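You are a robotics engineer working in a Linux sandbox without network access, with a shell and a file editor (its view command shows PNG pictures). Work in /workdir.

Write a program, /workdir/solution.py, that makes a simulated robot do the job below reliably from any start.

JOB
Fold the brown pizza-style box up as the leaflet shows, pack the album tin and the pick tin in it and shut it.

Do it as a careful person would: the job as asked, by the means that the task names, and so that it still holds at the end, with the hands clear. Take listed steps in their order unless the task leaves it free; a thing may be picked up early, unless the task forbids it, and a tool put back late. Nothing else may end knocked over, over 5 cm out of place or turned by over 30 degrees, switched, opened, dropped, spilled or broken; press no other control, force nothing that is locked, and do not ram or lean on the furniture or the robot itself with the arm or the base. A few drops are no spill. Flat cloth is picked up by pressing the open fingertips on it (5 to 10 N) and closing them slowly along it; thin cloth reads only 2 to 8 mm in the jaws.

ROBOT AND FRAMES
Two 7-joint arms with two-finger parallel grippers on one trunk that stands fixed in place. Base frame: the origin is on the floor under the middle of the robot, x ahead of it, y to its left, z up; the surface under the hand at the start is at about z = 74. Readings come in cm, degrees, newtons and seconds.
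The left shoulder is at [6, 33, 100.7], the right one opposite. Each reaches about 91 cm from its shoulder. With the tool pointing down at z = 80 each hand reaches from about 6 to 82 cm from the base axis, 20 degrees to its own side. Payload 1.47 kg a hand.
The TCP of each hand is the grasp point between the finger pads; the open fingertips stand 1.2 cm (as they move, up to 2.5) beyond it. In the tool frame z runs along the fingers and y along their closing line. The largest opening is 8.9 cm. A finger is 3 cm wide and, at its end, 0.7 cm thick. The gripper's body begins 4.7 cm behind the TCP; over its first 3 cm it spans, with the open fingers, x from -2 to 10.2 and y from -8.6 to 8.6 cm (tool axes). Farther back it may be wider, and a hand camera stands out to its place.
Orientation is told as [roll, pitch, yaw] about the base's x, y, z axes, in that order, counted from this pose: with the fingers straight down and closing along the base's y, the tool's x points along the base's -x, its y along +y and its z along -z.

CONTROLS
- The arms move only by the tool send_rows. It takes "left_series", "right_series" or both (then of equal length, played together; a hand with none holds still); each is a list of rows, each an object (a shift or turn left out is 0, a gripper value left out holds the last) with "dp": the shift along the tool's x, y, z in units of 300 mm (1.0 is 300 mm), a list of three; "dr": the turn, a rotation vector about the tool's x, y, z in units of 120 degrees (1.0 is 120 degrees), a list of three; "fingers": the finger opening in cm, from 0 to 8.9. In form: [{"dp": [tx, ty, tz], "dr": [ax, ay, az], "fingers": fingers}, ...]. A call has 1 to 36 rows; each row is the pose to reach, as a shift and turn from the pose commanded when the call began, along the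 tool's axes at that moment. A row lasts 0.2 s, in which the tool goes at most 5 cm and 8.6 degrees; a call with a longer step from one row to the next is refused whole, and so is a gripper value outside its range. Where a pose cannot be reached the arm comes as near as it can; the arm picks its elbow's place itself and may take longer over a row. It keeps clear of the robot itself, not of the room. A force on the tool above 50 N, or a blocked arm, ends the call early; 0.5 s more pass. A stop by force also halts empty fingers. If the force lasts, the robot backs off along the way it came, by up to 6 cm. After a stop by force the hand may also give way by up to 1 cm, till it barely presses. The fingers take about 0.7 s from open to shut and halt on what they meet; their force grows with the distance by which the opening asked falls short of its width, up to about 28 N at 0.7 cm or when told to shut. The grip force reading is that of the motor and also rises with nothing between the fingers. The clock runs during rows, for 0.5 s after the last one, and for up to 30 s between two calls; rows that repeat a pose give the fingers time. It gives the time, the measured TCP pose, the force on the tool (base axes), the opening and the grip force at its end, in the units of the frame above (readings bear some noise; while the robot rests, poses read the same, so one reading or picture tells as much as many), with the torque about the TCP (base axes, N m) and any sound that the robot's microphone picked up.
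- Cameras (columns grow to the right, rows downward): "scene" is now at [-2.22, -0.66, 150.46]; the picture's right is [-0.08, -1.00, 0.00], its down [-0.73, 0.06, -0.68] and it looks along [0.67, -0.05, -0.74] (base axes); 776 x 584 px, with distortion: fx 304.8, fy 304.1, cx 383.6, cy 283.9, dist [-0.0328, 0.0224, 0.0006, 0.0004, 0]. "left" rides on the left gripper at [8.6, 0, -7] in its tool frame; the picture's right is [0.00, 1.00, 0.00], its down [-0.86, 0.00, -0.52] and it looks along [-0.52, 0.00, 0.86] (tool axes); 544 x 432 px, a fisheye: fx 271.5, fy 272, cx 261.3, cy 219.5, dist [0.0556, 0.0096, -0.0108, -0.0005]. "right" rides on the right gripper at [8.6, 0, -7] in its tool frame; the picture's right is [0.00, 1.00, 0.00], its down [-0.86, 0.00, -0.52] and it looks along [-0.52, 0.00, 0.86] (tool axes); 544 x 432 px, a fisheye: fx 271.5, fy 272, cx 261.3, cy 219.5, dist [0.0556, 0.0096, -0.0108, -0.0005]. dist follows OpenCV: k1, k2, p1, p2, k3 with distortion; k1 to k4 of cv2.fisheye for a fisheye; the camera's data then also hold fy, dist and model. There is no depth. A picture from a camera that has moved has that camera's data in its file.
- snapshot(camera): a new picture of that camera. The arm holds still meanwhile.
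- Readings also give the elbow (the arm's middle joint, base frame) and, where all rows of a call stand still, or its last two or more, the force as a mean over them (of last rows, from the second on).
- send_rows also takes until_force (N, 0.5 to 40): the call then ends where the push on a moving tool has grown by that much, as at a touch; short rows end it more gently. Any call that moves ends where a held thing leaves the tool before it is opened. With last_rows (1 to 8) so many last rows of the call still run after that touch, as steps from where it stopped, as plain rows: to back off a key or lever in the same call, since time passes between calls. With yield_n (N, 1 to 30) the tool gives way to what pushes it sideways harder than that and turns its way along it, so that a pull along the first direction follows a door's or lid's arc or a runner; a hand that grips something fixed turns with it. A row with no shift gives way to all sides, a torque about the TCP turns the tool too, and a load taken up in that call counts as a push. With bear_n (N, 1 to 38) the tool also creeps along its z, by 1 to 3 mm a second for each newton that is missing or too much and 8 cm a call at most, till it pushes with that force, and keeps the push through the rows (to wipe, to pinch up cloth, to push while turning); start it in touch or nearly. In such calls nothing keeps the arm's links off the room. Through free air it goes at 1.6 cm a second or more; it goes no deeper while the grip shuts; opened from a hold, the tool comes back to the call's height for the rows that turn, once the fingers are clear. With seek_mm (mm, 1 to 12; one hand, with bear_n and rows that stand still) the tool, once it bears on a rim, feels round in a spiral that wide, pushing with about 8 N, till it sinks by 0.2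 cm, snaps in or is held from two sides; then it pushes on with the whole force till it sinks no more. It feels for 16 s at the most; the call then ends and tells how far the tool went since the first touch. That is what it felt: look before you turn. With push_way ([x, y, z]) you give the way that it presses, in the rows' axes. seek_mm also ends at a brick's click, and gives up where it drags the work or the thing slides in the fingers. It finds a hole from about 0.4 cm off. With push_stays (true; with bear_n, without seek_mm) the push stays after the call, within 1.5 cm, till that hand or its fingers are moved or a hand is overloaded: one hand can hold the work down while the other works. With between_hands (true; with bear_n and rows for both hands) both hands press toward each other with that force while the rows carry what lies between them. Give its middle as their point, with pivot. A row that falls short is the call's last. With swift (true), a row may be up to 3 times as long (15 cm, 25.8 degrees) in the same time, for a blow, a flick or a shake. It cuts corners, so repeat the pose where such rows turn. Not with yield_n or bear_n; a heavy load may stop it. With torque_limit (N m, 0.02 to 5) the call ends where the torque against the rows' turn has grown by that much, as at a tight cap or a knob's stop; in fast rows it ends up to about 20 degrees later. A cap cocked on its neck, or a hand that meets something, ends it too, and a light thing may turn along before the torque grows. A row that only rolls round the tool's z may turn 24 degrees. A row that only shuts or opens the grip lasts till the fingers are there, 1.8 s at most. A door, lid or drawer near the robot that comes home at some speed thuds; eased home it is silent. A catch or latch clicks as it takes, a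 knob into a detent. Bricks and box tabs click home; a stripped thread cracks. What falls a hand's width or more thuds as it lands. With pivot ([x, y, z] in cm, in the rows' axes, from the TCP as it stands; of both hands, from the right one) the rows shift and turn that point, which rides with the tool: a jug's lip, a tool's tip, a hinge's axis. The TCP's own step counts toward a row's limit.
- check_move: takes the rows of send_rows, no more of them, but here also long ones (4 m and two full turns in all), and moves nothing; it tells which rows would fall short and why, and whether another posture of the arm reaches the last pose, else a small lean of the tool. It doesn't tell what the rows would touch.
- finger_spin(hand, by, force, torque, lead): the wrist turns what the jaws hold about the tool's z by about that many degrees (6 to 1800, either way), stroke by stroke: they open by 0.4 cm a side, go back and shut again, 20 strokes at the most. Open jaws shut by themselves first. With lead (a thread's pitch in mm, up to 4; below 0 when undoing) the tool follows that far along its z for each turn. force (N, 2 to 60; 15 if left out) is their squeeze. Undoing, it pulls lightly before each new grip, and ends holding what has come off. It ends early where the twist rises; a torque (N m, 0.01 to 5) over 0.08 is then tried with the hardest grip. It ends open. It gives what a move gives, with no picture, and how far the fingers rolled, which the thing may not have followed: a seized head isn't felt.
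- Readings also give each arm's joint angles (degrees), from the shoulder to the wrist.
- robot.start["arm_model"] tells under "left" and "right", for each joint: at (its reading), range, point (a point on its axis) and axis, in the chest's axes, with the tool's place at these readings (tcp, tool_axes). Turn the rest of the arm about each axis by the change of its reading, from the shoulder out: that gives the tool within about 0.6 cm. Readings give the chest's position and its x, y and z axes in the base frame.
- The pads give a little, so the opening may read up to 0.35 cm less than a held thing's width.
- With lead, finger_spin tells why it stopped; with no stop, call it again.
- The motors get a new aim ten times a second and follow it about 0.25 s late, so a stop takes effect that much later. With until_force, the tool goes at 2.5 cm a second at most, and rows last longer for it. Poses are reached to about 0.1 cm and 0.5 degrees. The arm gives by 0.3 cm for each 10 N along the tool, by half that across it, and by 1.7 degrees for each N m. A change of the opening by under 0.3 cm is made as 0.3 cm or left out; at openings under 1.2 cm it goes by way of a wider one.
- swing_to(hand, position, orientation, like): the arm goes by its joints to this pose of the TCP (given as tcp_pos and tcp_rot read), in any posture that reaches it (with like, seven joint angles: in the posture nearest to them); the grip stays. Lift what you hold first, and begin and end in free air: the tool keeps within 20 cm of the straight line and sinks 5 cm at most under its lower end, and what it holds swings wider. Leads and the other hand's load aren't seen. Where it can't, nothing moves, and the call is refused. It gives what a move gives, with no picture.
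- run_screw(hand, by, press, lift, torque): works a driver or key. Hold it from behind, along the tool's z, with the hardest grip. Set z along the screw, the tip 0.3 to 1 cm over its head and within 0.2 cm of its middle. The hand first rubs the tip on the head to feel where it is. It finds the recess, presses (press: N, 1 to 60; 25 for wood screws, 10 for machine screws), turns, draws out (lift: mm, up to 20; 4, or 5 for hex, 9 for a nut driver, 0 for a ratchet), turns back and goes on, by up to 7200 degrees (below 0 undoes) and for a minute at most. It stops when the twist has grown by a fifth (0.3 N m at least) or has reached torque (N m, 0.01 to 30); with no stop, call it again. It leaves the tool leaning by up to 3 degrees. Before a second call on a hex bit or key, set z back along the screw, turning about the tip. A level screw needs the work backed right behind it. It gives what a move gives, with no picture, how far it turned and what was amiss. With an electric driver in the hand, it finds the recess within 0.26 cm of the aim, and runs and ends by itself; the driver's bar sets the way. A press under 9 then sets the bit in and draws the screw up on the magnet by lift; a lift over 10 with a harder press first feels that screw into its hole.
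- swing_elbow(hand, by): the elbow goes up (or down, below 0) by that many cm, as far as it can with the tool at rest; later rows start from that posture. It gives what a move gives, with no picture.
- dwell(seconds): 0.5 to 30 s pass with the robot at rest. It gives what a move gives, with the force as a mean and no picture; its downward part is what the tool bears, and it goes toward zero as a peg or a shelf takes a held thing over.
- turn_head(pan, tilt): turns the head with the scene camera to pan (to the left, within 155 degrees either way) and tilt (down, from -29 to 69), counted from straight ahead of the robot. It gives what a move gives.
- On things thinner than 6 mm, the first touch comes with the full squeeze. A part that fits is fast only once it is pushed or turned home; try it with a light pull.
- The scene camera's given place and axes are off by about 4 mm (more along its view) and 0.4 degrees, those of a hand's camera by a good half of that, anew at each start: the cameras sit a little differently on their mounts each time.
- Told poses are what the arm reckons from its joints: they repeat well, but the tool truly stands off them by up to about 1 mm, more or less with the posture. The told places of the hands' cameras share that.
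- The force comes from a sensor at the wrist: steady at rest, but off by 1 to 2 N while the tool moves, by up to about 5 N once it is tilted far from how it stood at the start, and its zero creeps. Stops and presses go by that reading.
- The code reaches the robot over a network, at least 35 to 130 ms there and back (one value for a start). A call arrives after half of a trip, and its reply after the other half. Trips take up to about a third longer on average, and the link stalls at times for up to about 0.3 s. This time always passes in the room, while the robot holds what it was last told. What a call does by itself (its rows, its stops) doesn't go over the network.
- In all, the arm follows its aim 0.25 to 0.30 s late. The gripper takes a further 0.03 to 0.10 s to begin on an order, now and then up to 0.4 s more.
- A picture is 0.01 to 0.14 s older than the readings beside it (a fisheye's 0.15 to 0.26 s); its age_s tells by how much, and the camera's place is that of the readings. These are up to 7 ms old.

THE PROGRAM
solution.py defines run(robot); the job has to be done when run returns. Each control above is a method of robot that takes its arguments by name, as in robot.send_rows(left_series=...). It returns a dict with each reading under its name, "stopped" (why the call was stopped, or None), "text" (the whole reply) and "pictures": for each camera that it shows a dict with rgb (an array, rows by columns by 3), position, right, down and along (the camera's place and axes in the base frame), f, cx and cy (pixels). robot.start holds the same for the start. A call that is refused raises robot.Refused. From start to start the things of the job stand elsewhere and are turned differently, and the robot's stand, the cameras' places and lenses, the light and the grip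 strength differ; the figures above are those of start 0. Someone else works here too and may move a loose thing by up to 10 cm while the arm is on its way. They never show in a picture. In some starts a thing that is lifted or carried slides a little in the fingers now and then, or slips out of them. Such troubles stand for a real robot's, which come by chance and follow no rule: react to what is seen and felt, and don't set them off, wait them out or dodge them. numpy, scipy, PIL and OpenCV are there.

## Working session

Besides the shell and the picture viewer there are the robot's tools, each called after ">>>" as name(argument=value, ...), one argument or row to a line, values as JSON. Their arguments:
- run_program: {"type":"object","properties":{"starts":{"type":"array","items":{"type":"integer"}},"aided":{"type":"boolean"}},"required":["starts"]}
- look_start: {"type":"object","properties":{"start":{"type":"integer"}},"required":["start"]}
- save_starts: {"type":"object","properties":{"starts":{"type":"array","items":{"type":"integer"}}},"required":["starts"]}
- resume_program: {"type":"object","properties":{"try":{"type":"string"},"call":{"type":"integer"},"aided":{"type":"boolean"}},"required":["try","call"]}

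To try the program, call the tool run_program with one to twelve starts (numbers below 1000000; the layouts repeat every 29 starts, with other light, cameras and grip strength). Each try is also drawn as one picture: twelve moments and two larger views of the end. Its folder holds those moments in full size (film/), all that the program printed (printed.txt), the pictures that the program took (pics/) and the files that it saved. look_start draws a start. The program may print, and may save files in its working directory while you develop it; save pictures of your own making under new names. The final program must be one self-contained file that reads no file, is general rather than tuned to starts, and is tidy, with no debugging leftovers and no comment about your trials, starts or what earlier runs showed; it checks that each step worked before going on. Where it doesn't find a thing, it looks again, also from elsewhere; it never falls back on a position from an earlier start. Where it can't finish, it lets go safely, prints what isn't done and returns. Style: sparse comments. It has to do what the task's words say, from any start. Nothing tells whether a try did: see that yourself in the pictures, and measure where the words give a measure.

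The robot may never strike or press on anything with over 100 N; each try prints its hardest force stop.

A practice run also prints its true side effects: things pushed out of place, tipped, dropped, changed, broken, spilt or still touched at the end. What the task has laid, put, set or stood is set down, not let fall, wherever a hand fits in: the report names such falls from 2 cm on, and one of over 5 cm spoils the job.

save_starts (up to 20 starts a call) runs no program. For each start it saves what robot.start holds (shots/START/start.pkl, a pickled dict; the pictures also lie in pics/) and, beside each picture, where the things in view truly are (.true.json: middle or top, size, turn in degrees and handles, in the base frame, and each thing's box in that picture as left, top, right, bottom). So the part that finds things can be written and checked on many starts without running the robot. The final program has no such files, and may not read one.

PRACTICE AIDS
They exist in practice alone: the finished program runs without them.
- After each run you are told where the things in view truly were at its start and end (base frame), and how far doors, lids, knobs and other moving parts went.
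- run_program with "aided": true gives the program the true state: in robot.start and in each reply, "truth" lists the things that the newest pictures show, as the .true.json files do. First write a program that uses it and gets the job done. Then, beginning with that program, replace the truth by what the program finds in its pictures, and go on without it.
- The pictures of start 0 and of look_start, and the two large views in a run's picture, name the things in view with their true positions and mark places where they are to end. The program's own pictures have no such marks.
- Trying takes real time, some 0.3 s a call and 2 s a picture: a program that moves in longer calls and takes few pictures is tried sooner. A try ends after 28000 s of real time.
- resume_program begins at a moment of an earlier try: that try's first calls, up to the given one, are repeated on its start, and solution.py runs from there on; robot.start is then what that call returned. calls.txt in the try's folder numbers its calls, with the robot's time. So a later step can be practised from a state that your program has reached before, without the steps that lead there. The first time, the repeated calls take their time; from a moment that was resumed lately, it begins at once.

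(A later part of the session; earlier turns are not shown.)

>>> run_program(
  starts=[892,893,894,896,898,889,876,897,895,871,890,872],
)

```text
start 892: the program ran to its end; ended at 726 s after 414 calls; force stops 0; side effects: none; picture: runs/068_start892/film.png
truly, at the start (base frame, cm): brown pizza-style box middle [60.6, -24.2, 74.1], turned -147.0 degrees; album tin middle [77.1, -5.2, 74.9], turned -69.0 degrees; brown pizza-style box inside top [60.7, -24.4, 74.3], turned -147.0 degrees; pick tin middle [81.9, -16.9, 74.8], turned 131.0 degrees; brown pizza-style box right side middle [50.7, -30.6, 74.1], turned to -0.0 degrees (shut 90.0, open 0.0); brown pizza-style box right front ear middle [45.2, -22.0, 74.1], turned to -0.0 degrees (shut 90.0, open 0.0); brown pizza-style box right back ear middle [56.3, -39.3, 74.1], turned to 0.0 degrees (shut 90.0, open 0.0); brown pizza-style box inner wall middle [51.8, -10.6, 74.1], turned to -0.0 degrees (shut 90.0, open 0.0); brown pizza-style box wall top middle [53.4, -13.1, 74.1], turned to -0.0 degrees (shut 90.0, open 0.0); brown pizza-style box front wall middle [55.1, -15.6, 74.1], turned to -0.0 degrees (shut 90.0, open 0.0); brown pizza-style box right lid wing middle [62.7, -47.2, 74.1], turned to 0.0 degrees (shut 90.0, open 0.0); brown pizza-style box back wall middle [66.2, -32.9, 74.1], turned to -0.0 degrees (shut 90.0, open 0.0); brown pizza-style box left front ear middle [65.0, -9.2, 74.1], turned to -0.0 degrees (shut 90.0, open 0.0)
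truly, at the end (base frame, cm): brown pizza-style box middle [50.4, 0.3, 74.1], turned 179.0 degrees; brown pizza-style box wall top middle [50.5, 7.7, 79.5], turned to 88.8 degrees (shut 90.0, open 0.0); brown pizza-style box lid flap middle [50.5, 6.8, 77.3], turned to 87.5 degrees (shut 90.0, open 0.0); brown pizza-style box front wall middle [50.5, 8.0, 76.8], turned to 89.5 degrees (shut 90.0, open 0.0); brown pizza-style box inner wall middle [50.5, 7.3, 76.9], turned to 90.5 degrees (shut 90.0, open 0.0); brown pizza-style box lid middle [50.4, -0.4, 79.5], turned to 92.2 degrees (shut 90.0, open 0.0); brown pizza-style box left front ear middle [56.7, 7.6, 76.7], turned to 89.6 degrees (shut 90.0, open 0.0); brown pizza-style box right lid wing middle [41.8, 0.0, 77.4], turned to 92.6 degrees (shut 90.0, open 0.0); brown pizza-style box left lid wing middle [59.0, -0.2, 77.4], turned to 91.9 degrees (shut 90.0, open 0.0); brown pizza-style box right side middle [41.3, 0.4, 76.8], turned to 91.1 degrees (shut 90.0, open 0.0); brown pizza-style box back wall middle [50.3, -7.4, 76.8], turned to 87.6 degrees (shut 90.0, open 0.0); brown pizza-style box left side middle [59.5, 0.2, 76.8], turned to 91.0 degrees (shut 90.0, open 0.0); mallet stick middle [75.8, 22.6, 75.9], turned -90.0 degrees; mallet stick middle [75.8, 27.4, 75.9], turned -90.0 degrees; mallet head middle [64.3, 37.5, 75.1], turned 90.0 degrees; stick rest middle [75.8, 25.0, 75.0], turned -90.0 degrees
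truly, parts that move: brown pizza-style box right side turns from 90 (shut) to 0 (open) degrees: -0 at the start, -0 to 136.5 on the way, 91.1 at the end; brown pizza-style box right front ear turns from 90 (shut) to 0 (open) degrees: -0 at the start, -3.9 to 143 on the way, 89.6 at the end; brown pizza-style box right back ear turns from 90 (shut) to 0 (open) degrees: 0 at the start, -3.9 to 159.4 on the way, 89.5 at the end; brown pizza-style box inner wall turns from 90 (shut) to 0 (open) degrees: -0 at the start, -0 to 111.1 on the way, 90.5 at the end; brown pizza-style box wall top turns from 90 (shut) to 0 (open) degrees: -0 at the start, -0 to 112.9 on the way, 88.8 at the end; brown pizza-style box front wall turns from 90 (shut) to 0 (open) degrees: -0 at the start, -0 to 90.5 on the way, 89.5 at the end; brown pizza-style box right lid wing turns from 90 (shut) to 0 (open) degrees: 0 at the start, 0 to 158.9 on the way, 92.6 at the end; brown pizza-style box back wall turns from 90 (shut) to 0 (open) degrees: -0 at the start, -0.5 to 90.5 on the way, 87.6 at the end
The box is folded, packed and shut.

start 893: the program ran to its end; ended at 732 s after 423 calls; force stops 0; side effects: none; picture: runs/068_start893/film.png
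truly, at the start (base frame, cm): brown pizza-style box middle [62.7, -7.5, 74.1], turned -173.0 degrees; album tin middle [79.8, 15.7, 74.9], turned -86.0 degrees; brown pizza-style box inside top [62.8, -7.7, 74.3], turned -173.0 degrees; pick tin middle [82.7, -6.5, 74.8], turned 27.0 degrees; brown pizza-style box right back ear middle [52.2, -19.0, 74.1], turned to 0.0 degrees (shut 90.0, open 0.0); brown pizza-style box right side middle [51.0, -8.9, 74.1], turned to 0.0 degrees (shut 90.0, open 0.0); brown pizza-style box right lid wing middle [54.4, -29.0, 74.1], turned to 0.0 degrees (shut 90.0, open 0.0); brown pizza-style box right front ear middle [49.9, 1.3, 74.1], turned to -0.0 degrees (shut 90.0, open 0.0); brown pizza-style box inner wall middle [60.9, 8.6, 74.1], turned to -0.0 degrees (shut 90.0, open 0.0); brown pizza-style box back wall middle [63.9, -17.8, 74.1], turned to -0.0 degrees (shut 90.0, open 0.0); brown pizza-style box wall top middle [61.2, 5.7, 74.1], turned to -0.0 degrees (shut 90.0, open 0.0); brown pizza-style box lid middle [65.0, -27.5, 74.1], turned to 0.0 degrees (shut 90.0, open 0.0); brown pizza-style box front wall middle [61.6, 2.8, 74.1], turned to -0.0 degrees (shut 90.0, open 0.0); brown pizza-style box lid flap middle [66.1, -36.8, 74.1], turned to 0.0 degrees (shut 90.0, open 0.0)
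truly, at the end (base frame, cm): brown pizza-style box middle [50.5, 0.1, 74.1], turned -180.0 degrees; brown pizza-style box wall top middle [50.5, 7.4, 79.5], turned to 88.9 degrees (shut 90.0, open 0.0); brown pizza-style box front wall middle [50.5, 7.8, 76.8], turned to 89.5 degrees (shut 90.0, open 0.0); brown pizza-style box lid flap middle [50.5, 6.6, 77.1], turned to 86.7 degrees (shut 90.0, open 0.0); brown pizza-style box inner wall middle [50.5, 7.0, 76.9], turned to 90.3 degrees (shut 90.0, open 0.0); brown pizza-style box lid middle [50.5, -0.6, 79.4], turned to 93.1 degrees (shut 90.0, open 0.0); brown pizza-style box left front ear middle [56.6, 7.4, 76.8], turned to 89.6 degrees (shut 90.0, open 0.0); brown pizza-style box left lid wing middle [59.0, -0.3, 77.3], turned to 94.9 degrees (shut 90.0, open 0.0); brown pizza-style box back wall middle [50.5, -7.7, 76.8], turned to 87.7 degrees (shut 90.0, open 0.0); brown pizza-style box right lid wing middle [41.9, -0.4, 77.3], turned to 93.7 degrees (shut 90.0, open 0.0); brown pizza-style box left side middle [59.6, 0.1, 76.8], turned to 90.9 degrees (shut 90.0, open 0.0); brown pizza-style box right side middle [41.3, 0.1, 76.8], turned to 89.4 degrees (shut 90.0, open 0.0); brown pizza-style box left back ear middle [56.7, -7.3, 76.8], turned to 89.5 degrees (shut 90.0, open 0.0); mallet stick middle [75.8, 37.6, 75.9], turned -90.0 degrees; mallet stick middle [75.8, 42.5, 75.9], turned -90.0 degrees; stick rest middle [75.8, 40.0, 75.0], turned -90.0 degrees
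truly, parts that move: brown pizza-style box right back ear turns from 90 (shut) to 0 (open) degrees: 0 at the start, -3.5 to 161.1 on the way, 89.5 at the end; brown pizza-style box right side turns from 90 (shut) to 0 (open) degrees: 0 at the start, 0 to 136.3 on the way, 89.4 at the end; brown pizza-style box right lid wing turns from 90 (shut) to 0 (open) degrees: 0 at the start, 0 to 160.6 on the way, 93.7 at the end; brown pizza-style box right front ear turns from 90 (shut) to 0 (open) degrees: -0 at the start, -3.5 to 143 on the way, 89.6 at the end; brown pizza-style box inner wall turns from 90 (shut) to 0 (open) degrees: -0 at the start, -0 to 111.2 on the way, 90.3 at the end; brown pizza-style box back wall turns from 90 (shut) to 0 (open) degrees: -0 at the start, -0.2 to 90.6 on the way, 87.7 at the end; brown pizza-style box wall top turns from 90 (shut) to 0 (open) degrees: -0 at the start, -0 to 111.8 on the way, 88.9 at the end; brown pizza-style box lid turns from 90 (shut) to 0 (open) degrees: 0 at the start, -0.2 to 93.1 on the way, 93.1 at the end
The box is folded, packed and shut.

start 894: the program ran to its end; ended at 733 s after 418 calls; force stops 0; side effects: none; picture: runs/068_start894/film.png
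truly, at the start (base frame, cm): brown pizza-style box middle [58.9, -10.8, 74.1], turned 165.0 degrees; album tin middle [80.0, 10.9, 74.9], turned -82.0 degrees; brown pizza-style box inside top [58.9, -10.9, 74.3], turned 165.0 degrees; pick tin middle [82.7, -20.5, 74.8], turned 133.0 degrees; brown pizza-style box right lid wing middle [43.2, -27.7, 74.1], turned to 0.0 degrees (shut 90.0, open 0.0); brown pizza-style box right back ear middle [44.8, -17.5, 74.1], turned to 0.0 degrees (shut 90.0, open 0.0); brown pizza-style box lid middle [53.6, -30.2, 74.1], turned to 0.0 degrees (shut 90.0, open 0.0); brown pizza-style box back wall middle [56.2, -20.7, 74.1], turned to -0.0 degrees (shut 90.0, open 0.0); brown pizza-style box right side middle [47.5, -7.6, 74.1], turned to 0.0 degrees (shut 90.0, open 0.0); brown pizza-style box lid flap middle [51.1, -39.2, 74.1], turned to 0.0 degrees (shut 90.0, open 0.0); brown pizza-style box left lid wing middle [63.9, -33.3, 74.1], turned to 0.0 degrees (shut 90.0, open 0.0); mallet head middle [64.3, 42.5, 75.1], turned 90.0 degrees; green resonator tube middle [69.8, 45.8, 76.4], turned 90.0 degrees; brown pizza-style box right front ear middle [50.3, 2.2, 74.1], turned to -0.0 degrees (shut 90.0, open 0.0); brown pizza-style box left back ear middle [67.6, -23.8, 74.1], turned to 0.0 degrees (shut 90.0, open 0.0); brown pizza-style box front wall middle [61.7, -0.8, 74.1], turned to -0.0 degrees (shut 90.0, open 0.0)
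truly, at the end (base frame, cm): brown pizza-style box middle [50.5, 0.3, 74.1], turned 180.0 degrees; brown pizza-style box wall top middle [50.5, 7.6, 79.5], turned to 89.7 degrees (shut 90.0, open 0.0); brown pizza-style box lid flap middle [50.5, 6.8, 77.2], turned to 87.3 degrees (shut 90.0, open 0.0); brown pizza-style box front wall middle [50.5, 7.9, 76.8], turned to 89.5 degrees (shut 90.0, open 0.0); brown pizza-style box inner wall middle [50.5, 7.2, 76.8], turned to 89.5 degrees (shut 90.0, open 0.0); brown pizza-style box lid middle [50.5, -0.5, 79.4], turned to 92.4 degrees (shut 90.0, open 0.0); brown pizza-style box left front ear middle [56.8, 7.6, 76.8], turned to 89.6 degrees (shut 90.0, open 0.0); brown pizza-style box left lid wing middle [59.1, -0.1, 77.4], turned to 94.0 degrees (shut 90.0, open 0.0); brown pizza-style box right lid wing middle [42.0, -0.1, 77.4], turned to 96.0 degrees (shut 90.0, open 0.0); brown pizza-style box back wall middle [50.5, -7.5, 76.8], turned to 87.6 degrees (shut 90.0, open 0.0); brown pizza-style box left side middle [59.7, 0.2, 76.8], turned to 90.1 degrees (shut 90.0, open 0.0); brown pizza-style box right side middle [41.4, 0.3, 76.8], turned to 91.1 degrees (shut 90.0, open 0.0); brown pizza-style box left back ear middle [56.7, -7.1, 76.8], turned to 89.5 degrees (shut 90.0, open 0.0); mallet stick middle [75.8, 27.6, 75.9], turned -90.0 degrees; mallet stick middle [75.8, 32.5, 75.9], turned -90.0 degrees; stick rest middle [75.8, 30.0, 75.0], turned -90.0 degrees
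truly, parts that move: brown pizza-style box right lid wing turns from 90 (shut) to 0 (open) degrees: 0 at the start, 0 to 164.6 on the way, 96 at the end; brown pizza-style box right back ear turns from 90 (shut) to 0 (open) degrees: 0 at the start, -3.7 to 160.7 on the way, 89.5 at the end; brown pizza-style box lid turns from 90 (shut) to 0 (open) degrees: 0 at the start, -0.2 to 92.4 on the way, 92.4 at the end; brown pizza-style box back wall turns from 90 (shut) to 0 (open) degrees: -0 at the start, -0.6 to 90.6 on the way, 87.6 at the end; brown pizza-style box right side turns from 90 (shut) to 0 (open) degrees: 0 at the start, 0 to 136.4 on the way, 91.1 at the end; brown pizza-style box lid flap turns from 90 (shut) to 0 (open) degrees: 0 at the start, 0 to 105.8 on the way, 87.3 at the end; brown pizza-style box left lid wing turns from 90 (shut) to 0 (open) degrees: 0 at the start, 0 to 161.4 on the way, 94 at the end; brown pizza-style box right front ear turns from 90 (shut) to 0 (open) degrees: -0 at the start, -3.7 to 140.7 on the way, 89.6 at the end
The box is folded, packed and shut.

start 896: the program ran to its end; ended at 749 s after 413 calls; force stops 0; side effects: none; picture: runs/068_start896/film.png
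truly, at the start (base frame, cm): brown pizza-style box middle [58.1, -16.4, 74.1], turned -143.0 degrees; album tin middle [74.2, 6.0, 74.9], turned 22.0 degrees; brown pizza-style box inside top [58.2, -16.6, 74.3], turned -143.0 degrees; pick tin middle [76.6, -5.3, 74.8], turned 107.0 degrees; brown pizza-style box right front ear middle [42.5, -15.4, 74.1], turned to -0.0 degrees (shut 90.0, open 0.0); brown pizza-style box right side middle [48.7, -23.6, 74.1], turned to -0.0 degrees (shut 90.0, open 0.0); brown pizza-style box inner wall middle [48.2, -3.5, 74.1], turned to -0.0 degrees (shut 90.0, open 0.0); brown pizza-style box front wall middle [51.8, -8.2, 74.1], turned to -0.0 degrees (shut 90.0, open 0.0); brown pizza-style box right back ear middle [55.0, -31.7, 74.1], turned to 0.0 degrees (shut 90.0, open 0.0); brown pizza-style box wall top middle [50.0, -5.8, 74.1], turned to -0.0 degrees (shut 90.0, open 0.0); brown pizza-style box left front ear middle [61.3, -1.1, 74.1], turned to -0.0 degrees (shut 90.0, open 0.0); brown pizza-style box back wall middle [64.4, -24.6, 74.1], turned to -0.0 degrees (shut 90.0, open 0.0); brown pizza-style box right lid wing middle [62.0, -39.2, 74.1], turned to 0.0 degrees (shut 90.0, open 0.0); brown pizza-style box left side middle [67.5, -9.2, 74.1], turned to -0.0 degrees (shut 90.0, open 0.0); mallet stick middle [75.8, 27.6, 75.9], turned -90.0 degrees; brown pizza-style box lid middle [70.4, -32.4, 74.1], turned to 0.0 degrees (shut 90.0, open 0.0)
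truly, at the end (base frame, cm): brown pizza-style box middle [50.7, 0.2, 74.1], turned -180.0 degrees; brown pizza-style box wall top middle [50.7, 7.6, 79.5], turned to 88.9 degrees (shut 90.0, open 0.0); brown pizza-style box front wall middle [50.7, 7.9, 76.8], turned to 89.5 degrees (shut 90.0, open 0.0); brown pizza-style box lid flap middle [50.7, 6.8, 77.0], turned to 86.5 degrees (shut 90.0, open 0.0); brown pizza-style box inner wall middle [50.7, 7.2, 76.9], turned to 90.3 degrees (shut 90.0, open 0.0); brown pizza-style box lid middle [50.7, -0.5, 79.3], turned to 93.2 degrees (shut 90.0, open 0.0); brown pizza-style box left front ear middle [56.9, 7.6, 76.8], turned to 89.6 degrees (shut 90.0, open 0.0); brown pizza-style box left lid wing middle [59.3, -0.2, 77.3], turned to 92.7 degrees (shut 90.0, open 0.0); brown pizza-style box right lid wing middle [42.2, -0.2, 77.3], turned to 94.2 degrees (shut 90.0, open 0.0); brown pizza-style box back wall middle [50.7, -7.5, 76.8], turned to 87.7 degrees (shut 90.0, open 0.0); brown pizza-style box left side middle [59.8, 0.2, 76.8], turned to 90.8 degrees (shut 90.0, open 0.0); brown pizza-style box right side middle [41.6, 0.2, 76.8], turned to 91.1 degrees (shut 90.0, open 0.0); brown pizza-style box left back ear middle [56.9, -7.1, 76.8], turned to 89.5 degrees (shut 90.0, open 0.0); mallet stick middle [75.8, 27.6, 75.9], turned -90.0 degrees; mallet stick middle [75.8, 32.5, 75.9], turned -90.0 degrees; stick rest middle [75.8, 30.0, 75.0], turned -90.0 degrees
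truly, parts that move: brown pizza-style box right front ear turns from 90 (shut) to 0 (open) degrees: -0 at the start, -4.1 to 141.7 on the way, 89.6 at the end; brown pizza-style box right side turns from 90 (shut) to 0 (open) degrees: -0 at the start, -0 to 136.6 on the way, 91.1 at the end; brown pizza-style box inner wall turns from 90 (shut) to 0 (open) degrees: -0 at the start, -0 to 111.3 on the way, 90.3 at the end; brown pizza-style box front wall turns from 90 (shut) to 0 (open) degrees: -0 at the start, -0 to 90.5 on the way, 89.5 at the end; brown pizza-style box right back ear turns from 90 (shut) to 0 (open) degrees: 0 at the start, -4.1 to 160.6 on the way, 89.5 at the end; brown pizza-style box wall top turns from 90 (shut) to 0 (open) degrees: -0 at the start, -0 to 110.2 on the way, 88.9 at the end; brown pizza-style box left front ear turns from 90 (shut) to 0 (open) degrees: -0 at the start, -3.7 to 146.2 on the way, 89.6 at the end; brown pizza-style box back wall turns from 90 (shut) to 0 (open) degrees: -0 at the start, -0.6 to 90.6 on the way, 87.7 at the end
The box is folded, packed and shut.

start 898: the program ran to its end; ended at 770 s after 424 calls; force stops 0; side effects: none; picture: runs/068_start898/film.png
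truly, at the start (base frame, cm): brown pizza-style box middle [60.8, -21.7, 74.1], turned -1.0 degrees; album tin middle [81.5, -2.5, 74.9], turned 30.0 degrees; brown pizza-style box inside top [60.8, -21.5, 74.3], turned -1.0 degrees; pick tin middle [83.1, -25.4, 74.8], turned 45.0 degrees; brown pizza-style box left lid wing middle [50.3, -1.1, 74.1], turned to 0.0 degrees (shut 90.0, open 0.0); brown pizza-style box left side middle [49.0, -21.6, 74.1], turned to -0.0 degrees (shut 90.0, open 0.0); brown pizza-style box left front ear middle [48.8, -31.8, 74.1], turned to -0.0 degrees (shut 90.0, open 0.0); brown pizza-style box left back ear middle [49.1, -11.3, 74.1], turned to 0.0 degrees (shut 90.0, open 0.0); brown pizza-style box lid flap middle [61.1, 7.8, 74.1], turned to 0.0 degrees (shut 90.0, open 0.0); brown pizza-style box lid middle [61.0, -1.6, 74.1], turned to 0.0 degrees (shut 90.0, open 0.0); brown pizza-style box front wall middle [60.6, -32.0, 74.1], turned to -0.0 degrees (shut 90.0, open 0.0); brown pizza-style box back wall middle [60.9, -11.4, 74.1], turned to 0.0 degrees (shut 90.0, open 0.0); brown pizza-style box wall top middle [60.6, -35.0, 74.1], turned to -0.0 degrees (shut 90.0, open 0.0); brown pizza-style box inner wall middle [60.6, -38.0, 74.1], turned to 0.0 degrees (shut 90.0, open 0.0)
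truly, at the end (base frame, cm): brown pizza-style box middle [50.9, 0.3, 74.1], turned 180.0 degrees; brown pizza-style box wall top middle [50.9, 7.6, 79.5], turned to 89.8 degrees (shut 90.0, open 0.0); brown pizza-style box lid flap middle [50.9, 6.8, 77.3], turned to 87.6 degrees (shut 90.0, open 0.0); brown pizza-style box front wall middle [51.0, 7.9, 76.8], turned to 89.5 degrees (shut 90.0, open 0.0); brown pizza-style box inner wall middle [50.9, 7.2, 76.8], turned to 89.4 degrees (shut 90.0, open 0.0); brown pizza-style box lid middle [50.9, -0.5, 79.5], turned to 92.1 degrees (shut 90.0, open 0.0); brown pizza-style box left front ear middle [57.1, 7.6, 76.8], turned to 89.6 degrees (shut 90.0, open 0.0); brown pizza-style box right lid wing middle [42.3, -0.1, 77.5], turned to 93.4 degrees (shut 90.0, open 0.0); brown pizza-style box left lid wing middle [59.6, -0.2, 77.5], turned to 90.8 degrees (shut 90.0, open 0.0); brown pizza-style box back wall middle [50.9, -7.5, 76.8], turned to 87.6 degrees (shut 90.0, open 0.0); brown pizza-style box right side middle [41.8, 0.3, 76.8], turned to 91.1 degrees (shut 90.0, open 0.0); brown pizza-style box left side middle [60.0, 0.2, 76.8], turned to 90.8 degrees (shut 90.0, open 0.0); brown pizza-style box left back ear middle [57.1, -7.1, 76.8], turned to 89.6 degrees (shut 90.0, open 0.0); mallet stick middle [75.8, 17.6, 75.9], turned -90.0 degrees; mallet stick middle [75.8, 22.5, 75.9], turned -90.0 degrees; mallet head middle [64.3, 32.5, 75.1], turned 90.0 degrees
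truly, parts that move: brown pizza-style box left lid wing turns from 90 (shut) to 0 (open) degrees: 0 at the start, 0 to 155.6 on the way, 90.8 at the end; brown pizza-style box left side turns from 90 (shut) to 0 (open) degrees: -0 at the start, -0 to 136.3 on the way, 90.8 at the end; brown pizza-style box left front ear turns from 90 (shut) to 0 (open) degrees: -0 at the start, -3.4 to 145.5 on the way, 89.6 at the end; brown pizza-style box left back ear turns from 90 (shut) to 0 (open) degrees: 0 at the start, -3.4 to 163.3 on the way, 89.6 at the end; brown pizza-style box lid flap turns from 90 (shut) to 0 (open) degrees: 0 at the start, 0 to 109.6 on the way, 87.6 at the end; brown pizza-style box lid turns from 90 (shut) to 0 (open) degrees: 0 at the start, -0.1 to 92.1 on the way, 92.1 at the end; brown pizza-style box front wall turns from 90 (shut) to 0 (open) degrees: -0 at the start, -0 to 90.5 on the way, 89.5 at the end; brown pizza-style box back wall turns from 90 (shut) to 0 (open) degrees: 0 at the start, -0.2 to 90.5 on the way, 87.6 at the end
The box is folded, packed and shut.

start 889: the program ran to its end; ended at 744 s after 409 calls; force stops 0; side effects: none; picture: runs/068_start889/film.png
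truly, at the start (base frame, cm): brown pizza-style box middle [59.2, -11.5, 74.1], turned -164.0 degrees; album tin middle [79.4, 3.6, 74.9], turned -4.0 degrees; brown pizza-style box inside top [59.2, -11.7, 74.3], turned -164.0 degrees; pick tin middle [81.7, -10.4, 74.8], turned -26.0 degrees; brown pizza-style box inner wall middle [54.6, 4.1, 74.1], turned to -0.0 degrees (shut 90.0, open 0.0); brown pizza-style box wall top middle [55.4, 1.3, 74.1], turned to -0.0 degrees (shut 90.0, open 0.0); brown pizza-style box front wall middle [56.2, -1.6, 74.1], turned to -0.0 degrees (shut 90.0, open 0.0); brown pizza-style box right front ear middle [44.9, -5.0, 74.1], turned to -0.0 degrees (shut 90.0, open 0.0); brown pizza-style box right side middle [47.8, -14.8, 74.1], turned to -0.0 degrees (shut 90.0, open 0.0); brown pizza-style box left front ear middle [67.6, 1.7, 74.1], turned to -0.0 degrees (shut 90.0, open 0.0); brown pizza-style box right back ear middle [50.7, -24.7, 74.1], turned to 0.0 degrees (shut 90.0, open 0.0); brown pizza-style box right lid wing middle [54.6, -34.2, 74.1], turned to 0.0 degrees (shut 90.0, open 0.0); brown pizza-style box back wall middle [62.1, -21.4, 74.1], turned to -0.0 degrees (shut 90.0, open 0.0); mallet stick middle [75.8, 27.6, 75.9], turned -90.0 degrees; brown pizza-style box left side middle [70.5, -8.2, 74.1], turned to -0.0 degrees (shut 90.0, open 0.0); mallet stick middle [75.8, 32.5, 75.9], turned -90.0 degrees
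truly, at the end (base frame, cm): brown pizza-style box middle [50.4, 0.2, 74.1], turned -180.0 degrees; brown pizza-style box wall top middle [50.4, 7.6, 79.5], turned to 88.5 degrees (shut 90.0, open 0.0); brown pizza-style box lid flap middle [50.4, 6.8, 77.3], turned to 87.6 degrees (shut 90.0, open 0.0); brown pizza-style box front wall middle [50.4, 7.9, 76.8], turned to 89.5 degrees (shut 90.0, open 0.0); brown pizza-style box inner wall middle [50.4, 7.2, 76.9], turned to 90.7 degrees (shut 90.0, open 0.0); brown pizza-style box lid middle [50.4, -0.5, 79.5], turned to 92.0 degrees (shut 90.0, open 0.0); brown pizza-style box left front ear middle [56.6, 7.6, 76.8], turned to 89.6 degrees (shut 90.0, open 0.0); brown pizza-style box left lid wing middle [59.0, -0.1, 77.5], turned to 93.0 degrees (shut 90.0, open 0.0); brown pizza-style box right lid wing middle [41.9, -0.2, 77.5], turned to 95.1 degrees (shut 90.0, open 0.0); brown pizza-style box back wall middle [50.4, -7.5, 76.8], turned to 87.6 degrees (shut 90.0, open 0.0); brown pizza-style box left side middle [59.5, 0.3, 76.8], turned to 90.5 degrees (shut 90.0, open 0.0); brown pizza-style box right side middle [41.3, 0.2, 76.8], turned to 91.1 degrees (shut 90.0, open 0.0); brown pizza-style box left back ear middle [56.6, -7.1, 76.8], turned to 89.5 degrees (shut 90.0, open 0.0); mallet stick middle [75.8, 27.6, 75.9], turned -90.0 degrees; mallet stick middle [75.8, 32.5, 75.9], turned -90.0 degrees; stick rest middle [75.8, 30.0, 75.0], turned -90.0 degrees
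truly, parts that move: brown pizza-style box inner wall turns from 90 (shut) to 0 (open) degrees: -0 at the start, -0 to 111.3 on the way, 90.7 at the end; brown pizza-style box wall top turns from 90 (shut) to 0 (open) degrees: -0 at the start, -0 to 109.3 on the way, 88.5 at the end; brown pizza-style box front wall turns from 90 (shut) to 0 (open) degrees: -0 at the start, -0 to 90.5 on the way, 89.5 at the end; brown pizza-style box right front ear turns from 90 (shut) to 0 (open) degrees: -0 at the start, -1.8 to 139.4 on the way, 89.6 at the end; brown pizza-style box right side turns from 90 (shut) to 0 (open) degrees: -0 at the start, -0 to 135.2 on the way, 91.1 at the end; brown pizza-style box left front ear turns from 90 (shut) to 0 (open) degrees: -0 at the start, -2 to 146.9 on the way, 89.6 at the end; brown pizza-style box right back ear turns from 90 (shut) to 0 (open) degrees: 0 at the start, -1.8 to 157.9 on the way, 89.5 at the end; brown pizza-style box right lid wing turns from 90 (shut) to 0 (open) degrees: 0 at the start, 0 to 162.8 on the way, 95.1 at the end
The box is folded, packed and shut.

start 876: the program ran to its end; ended at 735 s after 423 calls; force stops 0; side effects: none; picture: runs/068_start876/film.png
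truly, at the start (base frame, cm): brown pizza-style box middle [58.1, -1.9, 74.1], turned -163.0 degrees; album tin middle [76.3, 19.7, 74.9], turned 56.0 degrees; brown pizza-style box inside top [58.1, -2.1, 74.3], turned -163.0 degrees; pick tin middle [78.2, 7.2, 74.8], turned -119.0 degrees; brown pizza-style box inner wall middle [53.4, 13.7, 74.1], turned to -0.0 degrees (shut 90.0, open 0.0); brown pizza-style box right back ear middle [49.7, -15.1, 74.1], turned to 0.0 degrees (shut 90.0, open 0.0); brown pizza-style box wall top middle [54.3, 10.8, 74.1], turned to -0.0 degrees (shut 90.0, open 0.0); brown pizza-style box right side middle [46.8, -5.3, 74.1], turned to 0.0 degrees (shut 90.0, open 0.0); brown pizza-style box front wall middle [55.1, 8.0, 74.1], turned to -0.0 degrees (shut 90.0, open 0.0); brown pizza-style box right front ear middle [43.8, 4.5, 74.1], turned to -0.0 degrees (shut 90.0, open 0.0); brown pizza-style box right lid wing middle [53.7, -24.6, 74.1], turned to 0.0 degrees (shut 90.0, open 0.0); brown pizza-style box back wall middle [61.1, -11.8, 74.1], turned to -0.0 degrees (shut 90.0, open 0.0); brown pizza-style box left front ear middle [66.5, 11.3, 74.1], turned to -0.0 degrees (shut 90.0, open 0.0); brown pizza-style box lid middle [63.9, -21.2, 74.1], turned to 0.0 degrees (shut 90.0, open 0.0); mallet stick middle [75.8, 37.6, 75.9], turned -90.0 degrees; mallet stick middle [75.8, 42.4, 75.9], turned -90.0 degrees
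truly, at the end (base frame, cm): brown pizza-style box middle [50.5, 0.3, 74.1], turned 180.0 degrees; brown pizza-style box wall top middle [50.5, 7.7, 79.5], turned to 89.7 degrees (shut 90.0, open 0.0); brown pizza-style box lid flap middle [50.5, 6.8, 77.1], turned to 86.9 degrees (shut 90.0, open 0.0); brown pizza-style box front wall middle [50.5, 8.0, 76.8], turned to 89.5 degrees (shut 90.0, open 0.0); brown pizza-style box inner wall middle [50.5, 7.3, 76.8], turned to 89.5 degrees (shut 90.0, open 0.0); brown pizza-style box lid middle [50.4, -0.4, 79.4], turned to 92.8 degrees (shut 90.0, open 0.0); brown pizza-style box left front ear middle [56.7, 7.6, 76.8], turned to 89.6 degrees (shut 90.0, open 0.0); brown pizza-style box left lid wing middle [59.0, -0.1, 77.4], turned to 93.9 degrees (shut 90.0, open 0.0); brown pizza-style box left side middle [59.6, 0.2, 76.8], turned to 90.1 degrees (shut 90.0, open 0.0); brown pizza-style box right side middle [41.4, 0.4, 76.8], turned to 91.1 degrees (shut 90.0, open 0.0); brown pizza-style box back wall middle [50.4, -7.4, 76.8], turned to 87.7 degrees (shut 90.0, open 0.0); brown pizza-style box left back ear middle [56.6, -7.0, 76.8], turned to 90.1 degrees (shut 90.0, open 0.0); mallet stick middle [75.8, 37.6, 75.9], turned -90.0 degrees; mallet stick middle [75.8, 42.4, 75.9], turned -90.0 degrees; stick rest middle [75.8, 40.0, 75.0], turned -90.0 degrees
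truly, parts that move: brown pizza-style box inner wall turns from 90 (shut) to 0 (open) degrees: -0 at the start, -0 to 111 on the way, 89.5 at the end; brown pizza-style box right back ear turns from 90 (shut) to 0 (open) degrees: 0 at the start, -4.6 to 160.1 on the way, 90.2 at the end; brown pizza-style box wall top turns from 90 (shut) to 0 (open) degrees: -0 at the start, -0 to 112.4 on the way, 89.7 at the end; brown pizza-style box right side turns from 90 (shut) to 0 (open) degrees: 0 at the start, 0 to 136.8 on the way, 91.1 at the end; brown pizza-style box front wall turns from 90 (shut) to 0 (open) degrees: -0 at the start, -0 to 90.5 on the way, 89.5 at the end; brown pizza-style box right front ear turns from 90 (shut) to 0 (open) degrees: -0 at the start, -4.6 to 143.1 on the way, 89.6 at the end; brown pizza-style box right lid wing turns from 90 (shut) to 0 (open) degrees: 0 at the start, 0 to 161.9 on the way, 94.7 at the end; brown pizza-style box back wall turns from 90 (shut) to 0 (open) degrees: -0 at the start, -0.3 to 90.6 on the way, 87.7 at the end
The box is folded, packed and shut.

start 897: the program ran to its end; ended at 732 s after 418 calls; force stops 0; side effects: none; picture: runs/068_start897/film.png
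truly, at the start (base frame, cm): brown pizza-style box middle [57.1, -9.1, 74.1], turned -12.0 degrees; album tin middle [79.3, -11.1, 74.9], turned -37.0 degrees; brown pizza-style box inside top [57.1, -8.9, 74.3], turned -12.0 degrees; pick tin middle [77.8, -31.6, 74.8], turned -29.0 degrees; brown pizza-style box left lid wing middle [50.9, 13.2, 74.1], turned to 0.0 degrees (shut 90.0, open 0.0); brown pizza-style box left back ear middle [47.7, 3.4, 74.1], turned to 0.0 degrees (shut 90.0, open 0.0); brown pizza-style box lid middle [61.4, 10.6, 74.1], turned to 0.0 degrees (shut 90.0, open 0.0); brown pizza-style box back wall middle [59.3, 1.0, 74.1], turned to 0.0 degrees (shut 90.0, open 0.0); brown pizza-style box left side middle [45.5, -6.6, 74.1], turned to -0.0 degrees (shut 90.0, open 0.0); brown pizza-style box inner wall middle [53.6, -25.0, 74.1], turned to 0.0 degrees (shut 90.0, open 0.0); brown pizza-style box lid flap middle [63.3, 19.7, 74.1], turned to -0.0 degrees (shut 90.0, open 0.0); brown pizza-style box wall top middle [54.2, -22.1, 74.1], turned to 0.0 degrees (shut 90.0, open 0.0); brown pizza-style box left front ear middle [43.3, -16.6, 74.1], turned to -0.0 degrees (shut 90.0, open 0.0); brown pizza-style box front wall middle [54.9, -19.2, 74.1], turned to -0.0 degrees (shut 90.0, open 0.0); brown pizza-style box right lid wing middle [71.9, 8.6, 74.1], turned to 0.0 degrees (shut 90.0, open 0.0); brown pizza-style box right back ear middle [70.8, -1.6, 74.1], turned to 0.0 degrees (shut 90.0, open 0.0)
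truly, at the end (base frame, cm): brown pizza-style box middle [50.6, 0.4, 74.1], turned -180.0 degrees; brown pizza-style box wall top middle [50.6, 7.8, 79.5], turned to 88.8 degrees (shut 90.0, open 0.0); brown pizza-style box lid flap middle [50.6, 6.9, 77.3], turned to 87.5 degrees (shut 90.0, open 0.0); brown pizza-style box front wall middle [50.6, 8.1, 76.8], turned to 89.5 degrees (shut 90.0, open 0.0); brown pizza-style box inner wall middle [50.6, 7.4, 76.9], turned to 90.4 degrees (shut 90.0, open 0.0); brown pizza-style box lid middle [50.6, -0.3, 79.5], turned to 92.1 degrees (shut 90.0, open 0.0); brown pizza-style box left front ear middle [56.8, 7.7, 76.8], turned to 89.6 degrees (shut 90.0, open 0.0); brown pizza-style box right lid wing middle [42.0, 0.0, 77.5], turned to 93.2 degrees (shut 90.0, open 0.0); brown pizza-style box left lid wing middle [59.2, 0.0, 77.5], turned to 93.0 degrees (shut 90.0, open 0.0); brown pizza-style box back wall middle [50.6, -7.4, 76.8], turned to 87.6 degrees (shut 90.0, open 0.0); brown pizza-style box right side middle [41.5, 0.4, 76.8], turned to 91.1 degrees (shut 90.0, open 0.0); brown pizza-style box left side middle [59.7, 0.4, 76.8], turned to 90.3 degrees (shut 90.0, open 0.0); brown pizza-style box left back ear middle [56.8, -6.9, 76.8], turned to 89.5 degrees (shut 90.0, open 0.0); mallet stick middle [75.8, 22.6, 75.9], turned -90.0 degrees; mallet stick middle [75.8, 27.5, 75.9], turned -90.0 degrees; mallet head middle [64.3, 37.5, 75.1], turned 90.0 degrees
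truly, parts that move: brown pizza-style box left lid wing turns from 90 (shut) to 0 (open) degrees: 0 at the start, 0 to 159.5 on the way, 93 at the end; brown pizza-style box left back ear turns from 90 (shut) to 0 (open) degrees: 0 at the start, -2.6 to 163.5 on the way, 89.5 at the end; brown pizza-style box lid turns from 90 (shut) to 0 (open) degrees: 0 at the start, -0.1 to 92.1 on the way, 92.1 at the end; brown pizza-style box back wall turns from 90 (shut) to 0 (open) degrees: 0 at the start, -0.3 to 90.6 on the way, 87.6 at the end; brown pizza-style box left side turns from 90 (shut) to 0 (open) degrees: -0 at the start, -0 to 135.7 on the way, 90.3 at the end; brown pizza-style box inner wall turns from 90 (shut) to 0 (open) degrees: 0 at the start, 0 to 109.9 on the way, 90.4 at the end; brown pizza-style box lid flap turns from 90 (shut) to 0 (open) degrees: -0 at the start, -0 to 112.2 on the way, 87.5 at the end; brown pizza-style box wall top turns from 90 (shut) to 0 (open) degrees: 0 at the start, 0 to 111.6 on the way, 88.8 at the end
The box is folded, packed and shut.

start 895: the program ran to its end; ended at 711 s after 400 calls; force stops 0; side effects: none; picture: runs/068_start895/film.png
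truly, at the start (base frame, cm): brown pizza-style box middle [49.3, 13.9, 74.1], turned 162.0 degrees; album tin middle [74.3, 33.5, 74.9], turned -129.0 degrees; brown pizza-style box inside top [49.3, 13.8, 74.3], turned 162.0 degrees; pick tin middle [75.8, 10.1, 74.8], turned -137.0 degrees; brown pizza-style box lid middle [43.1, -5.2, 74.1], turned to -0.0 degrees (shut 90.0, open 0.0); brown pizza-style box back wall middle [46.1, 4.1, 74.1], turned to -0.0 degrees (shut 90.0, open 0.0); brown pizza-style box left lid wing middle [53.2, -8.8, 74.1], turned to 0.0 degrees (shut 90.0, open 0.0); brown pizza-style box lid flap middle [40.2, -14.1, 74.1], turned to 0.0 degrees (shut 90.0, open 0.0); brown pizza-style box left back ear middle [57.4, 0.5, 74.1], turned to 0.0 degrees (shut 90.0, open 0.0); brown pizza-style box right lid wing middle [32.8, -2.2, 74.1], turned to 0.0 degrees (shut 90.0, open 0.0); brown pizza-style box right back ear middle [34.9, 7.8, 74.1], turned to 0.0 degrees (shut 90.0, open 0.0); brown pizza-style box right front ear middle [41.3, 27.3, 74.1], turned to -0.0 degrees (shut 90.0, open 0.0); brown pizza-style box right side middle [38.1, 17.6, 74.1], turned to -0.0 degrees (shut 90.0, open 0.0); brown pizza-style box left side middle [60.5, 10.3, 74.1], turned to -0.0 degrees (shut 90.0, open 0.0); brown pizza-style box front wall middle [52.5, 23.7, 74.1], turned to -0.0 degrees (shut 90.0, open 0.0); brown pizza-style box wall top middle [53.4, 26.6, 74.1], turned to -0.0 degrees (shut 90.0, open 0.0)
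truly, at the end (base frame, cm): brown pizza-style box middle [49.9, 0.2, 74.1], turned 180.0 degrees; brown pizza-style box wall top middle [50.0, 7.5, 79.5], turned to 89.3 degrees (shut 90.0, open 0.0); brown pizza-style box lid flap middle [50.0, 6.7, 77.2], turned to 87.2 degrees (shut 90.0, open 0.0); brown pizza-style box front wall middle [50.0, 7.9, 76.8], turned to 89.5 degrees (shut 90.0, open 0.0); brown pizza-style box inner wall middle [50.0, 7.1, 76.8], turned to 89.9 degrees (shut 90.0, open 0.0); brown pizza-style box lid middle [49.9, -0.5, 79.4], turned to 92.6 degrees (shut 90.0, open 0.0); brown pizza-style box left front ear middle [56.2, 7.5, 76.8], turned to 89.6 degrees (shut 90.0, open 0.0); brown pizza-style box right lid wing middle [41.3, -0.1, 77.4], turned to 93.1 degrees (shut 90.0, open 0.0); brown pizza-style box left lid wing middle [58.5, -0.3, 77.4], turned to 94.2 degrees (shut 90.0, open 0.0); brown pizza-style box back wall middle [49.9, -7.6, 76.8], turned to 87.6 degrees (shut 90.0, open 0.0); brown pizza-style box right side middle [40.8, 0.2, 76.8], turned to 91.1 degrees (shut 90.0, open 0.0); brown pizza-style box left side middle [59.1, 0.1, 76.8], turned to 90.3 degrees (shut 90.0, open 0.0); brown pizza-style box left back ear middle [56.1, -7.2, 76.8], turned to 89.5 degrees (shut 90.0, open 0.0); yellow t-shirt middle [62.5, -45.8, 76.6], its own corners (two of the hem, then the upper outer ends) [[57.0, -48.1, 74.6], [59.5, -43.4, 74.2], [63.4, -49.2, 74.1], [62.3, -31.2, 74.7]], the middle of its top edge [66.4, -42.0, 74.2], 20% lying open
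truly, parts that move: brown pizza-style box lid turns from 90 (shut) to 0 (open) degrees: -0 at the start, -0.1 to 92.6 on the way, 92.6 at the end; brown pizza-style box back wall turns from 90 (shut) to 0 (open) degrees: -0 at the start, -0.3 to 90.5 on the way, 87.6 at the end; brown pizza-style box left lid wing turns from 90 (shut) to 0 (open) degrees: 0 at the start, 0 to 161.7 on the way, 94.2 at the end; brown pizza-style box lid flap turns from 90 (shut) to 0 (open) degrees: 0 at the start, 0 to 107 on the way, 87.2 at the end; brown pizza-style box left back ear turns from 90 (shut) to 0 (open) degrees: 0 at the start, -2 to 164.6 on the way, 89.5 at the end; brown pizza-style box right lid wing turns from 90 (shut) to 0 (open) degrees: 0 at the start, 0 to 159.6 on the way, 93.1 at the end; brown pizza-style box right back ear turns from 90 (shut) to 0 (open) degrees: 0 at the start, -1.4 to 159.2 on the way, 89.5 at the end; brown pizza-style box right front ear turns from 90 (shut) to 0 (open) degrees: -0 at the start, -1.5 to 140.3 on the way, 89.6 at the end
The box is folded, packed and shut.

start 871: the program ran to its end; ended at 720 s after 418 calls; force stops 0; side effects: none; picture: runs/068_start871/film.png
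truly, at the start (base frame, cm): brown pizza-style box middle [64.0, -14.0, 74.1], turned 10.0 degrees; album tin middle [81.9, -5.7, 74.9], turned -106.0 degrees; brown pizza-style box inside top [64.0, -13.8, 74.3], turned 10.0 degrees; pick tin middle [81.4, -29.2, 74.8], turned 108.0 degrees; brown pizza-style box left lid wing middle [49.8, 4.3, 74.1], turned to 0.0 degrees (shut 90.0, open 0.0); brown pizza-style box left back ear middle [50.6, -6.0, 74.1], turned to 0.0 degrees (shut 90.0, open 0.0); brown pizza-style box lid flap middle [58.8, 15.0, 74.1], turned to -0.0 degrees (shut 90.0, open 0.0); brown pizza-style box lid middle [60.4, 5.8, 74.1], turned to 0.0 degrees (shut 90.0, open 0.0); brown pizza-style box left side middle [52.4, -16.1, 74.1], turned to -0.0 degrees (shut 90.0, open 0.0); brown pizza-style box left front ear middle [54.2, -26.2, 74.1], turned to -0.0 degrees (shut 90.0, open 0.0); brown pizza-style box back wall middle [62.2, -3.8, 74.1], turned to 0.0 degrees (shut 90.0, open 0.0); brown pizza-style box right lid wing middle [70.9, 8.0, 74.1], turned to 0.0 degrees (shut 90.0, open 0.0); mallet stick middle [75.8, 17.6, 75.9], turned -90.0 degrees; brown pizza-style box front wall middle [65.8, -24.2, 74.1], turned to -0.0 degrees (shut 90.0, open 0.0); brown pizza-style box wall top middle [66.3, -27.1, 74.1], turned to 0.0 degrees (shut 90.0, open 0.0); mallet head middle [64.3, 32.5, 75.1], turned 90.0 degrees
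truly, at the end (base frame, cm): brown pizza-style box middle [50.6, 0.2, 74.1], turned 180.0 degrees; brown pizza-style box wall top middle [50.6, 7.6, 79.5], turned to 89.5 degrees (shut 90.0, open 0.0); brown pizza-style box lid flap middle [50.6, 6.8, 77.2], turned to 87.4 degrees (shut 90.0, open 0.0); brown pizza-style box front wall middle [50.6, 7.9, 76.8], turned to 89.5 degrees (shut 90.0, open 0.0); brown pizza-style box inner wall middle [50.6, 7.2, 76.8], turned to 89.7 degrees (shut 90.0, open 0.0); brown pizza-style box lid middle [50.6, -0.5, 79.4], turned to 92.3 degrees (shut 90.0, open 0.0); brown pizza-style box left front ear middle [56.8, 7.6, 76.8], turned to 89.6 degrees (shut 90.0, open 0.0); brown pizza-style box right lid wing middle [42.1, -0.1, 77.4], turned to 95.1 degrees (shut 90.0, open 0.0); brown pizza-style box left lid wing middle [59.1, -0.2, 77.4], turned to 94.9 degrees (shut 90.0, open 0.0); brown pizza-style box back wall middle [50.6, -7.5, 76.8], turned to 87.7 degrees (shut 90.0, open 0.0); brown pizza-style box right side middle [41.5, 0.3, 76.8], turned to 91.1 degrees (shut 90.0, open 0.0); brown pizza-style box left side middle [59.7, 0.2, 76.8], turned to 90.5 degrees (shut 90.0, open 0.0); brown pizza-style box left back ear middle [56.8, -7.1, 76.8], turned to 90.3 degrees (shut 90.0, open 0.0); mallet stick middle [75.8, 17.6, 75.9], turned -90.0 degrees; mallet head middle [64.3, 32.5, 75.1], turned 90.0 degrees; mallet stick middle [75.8, 22.5, 75.9], turned -90.0 degrees
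truly, parts that move: brown pizza-style box left lid wing turns from 90 (shut) to 0 (open) degrees: 0 at the start, 0 to 162.5 on the way, 94.9 at the end; brown pizza-style box left back ear turns from 90 (shut) to 0 (open) degrees: 0 at the start, -4 to 165 on the way, 90.3 at the end; brown pizza-style box lid flap turns from 90 (shut) to 0 (open) degrees: -0 at the start, -0 to 112.7 on the way, 87.4 at the end; brown pizza-style box lid turns from 90 (shut) to 0 (open) degrees: 0 at the start, -0.1 to 92.3 on the way, 92.3 at the end; brown pizza-style box left side turns from 90 (shut) to 0 (open) degrees: -0 at the start, -0 to 136.6 on the way, 90.5 at the end; brown pizza-style box left front ear turns from 90 (shut) to 0 (open) degrees: -0 at the start, -4 to 148.8 on the way, 89.6 at the end; brown pizza-style box back wall turns from 90 (shut) to 0 (open) degrees: 0 at the start, -0.8 to 90.6 on the way, 87.7 at the end; brown pizza-style box right lid wing turns from 90 (shut) to 0 (open) degrees: 0 at the start, 0 to 162.5 on the way, 95.1 at the end
The box is folded, packed and shut.

start 890: the program ran to its end; ended at 732 s after 417 calls; force stops 0; side effects: none; picture: runs/068_start890/film.png
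truly, at the start (base frame, cm): brown pizza-style box middle [56.7, -8.1, 74.1], turned -2.0 degrees; album tin middle [81.5, -3.0, 74.9], turned -3.0 degrees; brown pizza-style box inside top [56.7, -7.9, 74.3], turned -2.0 degrees; pick tin middle [81.7, 5.6, 74.8], turned 101.0 degrees; brown pizza-style box inner wall middle [56.2, -24.4, 74.1], turned to 0.0 degrees (shut 90.0, open 0.0); brown pizza-style box wall top middle [56.3, -21.4, 74.1], turned to 0.0 degrees (shut 90.0, open 0.0); brown pizza-style box front wall middle [56.4, -18.4, 74.1], turned to -0.0 degrees (shut 90.0, open 0.0); brown pizza-style box left front ear middle [44.6, -18.0, 74.1], turned to -0.0 degrees (shut 90.0, open 0.0); brown pizza-style box right front ear middle [68.2, -18.8, 74.1], turned to -0.0 degrees (shut 90.0, open 0.0); brown pizza-style box left lid wing middle [46.7, 12.7, 74.1], turned to 0.0 degrees (shut 90.0, open 0.0); brown pizza-style box left back ear middle [45.2, 2.5, 74.1], turned to 0.0 degrees (shut 90.0, open 0.0); brown pizza-style box left side middle [44.9, -7.7, 74.1], turned to -0.0 degrees (shut 90.0, open 0.0); brown pizza-style box lid middle [57.4, 12.0, 74.1], turned to 0.0 degrees (shut 90.0, open 0.0); brown pizza-style box back wall middle [57.0, 2.2, 74.1], turned to 0.0 degrees (shut 90.0, open 0.0); brown pizza-style box right side middle [68.5, -8.5, 74.1], turned to -0.0 degrees (shut 90.0, open 0.0); brown pizza-style box lid flap middle [57.7, 21.3, 74.1], turned to -0.0 degrees (shut 90.0, open 0.0)
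truly, at the end (base frame, cm): brown pizza-style box middle [50.9, 0.4, 74.1], turned -180.0 degrees; brown pizza-style box wall top middle [50.8, 7.7, 79.5], turned to 89.7 degrees (shut 90.0, open 0.0); brown pizza-style box lid flap middle [50.8, 6.9, 77.1], turned to 87.0 degrees (shut 90.0, open 0.0); brown pizza-style box front wall middle [50.8, 8.1, 76.8], turned to 89.5 degrees (shut 90.0, open 0.0); brown pizza-style box inner wall middle [50.8, 7.3, 76.8], turned to 89.5 degrees (shut 90.0, open 0.0); brown pizza-style box lid middle [50.9, -0.3, 79.4], turned to 92.8 degrees (shut 90.0, open 0.0); brown pizza-style box left front ear middle [57.0, 7.7, 76.8], turned to 89.6 degrees (shut 90.0, open 0.0); brown pizza-style box left lid wing middle [59.4, 0.0, 77.4], turned to 93.9 degrees (shut 90.0, open 0.0); brown pizza-style box right lid wing middle [42.3, -0.1, 77.4], turned to 92.6 degrees (shut 90.0, open 0.0); brown pizza-style box back wall middle [50.9, -7.4, 76.8], turned to 87.6 degrees (shut 90.0, open 0.0); brown pizza-style box right side middle [41.8, 0.3, 76.8], turned to 91.1 degrees (shut 90.0, open 0.0); brown pizza-style box left side middle [60.0, 0.4, 76.8], turned to 90.1 degrees (shut 90.0, open 0.0); brown pizza-style box left back ear middle [57.1, -6.9, 76.8], turned to 89.5 degrees (shut 90.0, open 0.0); mallet stick middle [75.8, 22.6, 75.9], turned -90.0 degrees; mallet stick middle [75.8, 27.4, 75.9], turned -90.0 degrees; stick rest middle [75.8, 25.0, 75.0], turned -90.0 degrees
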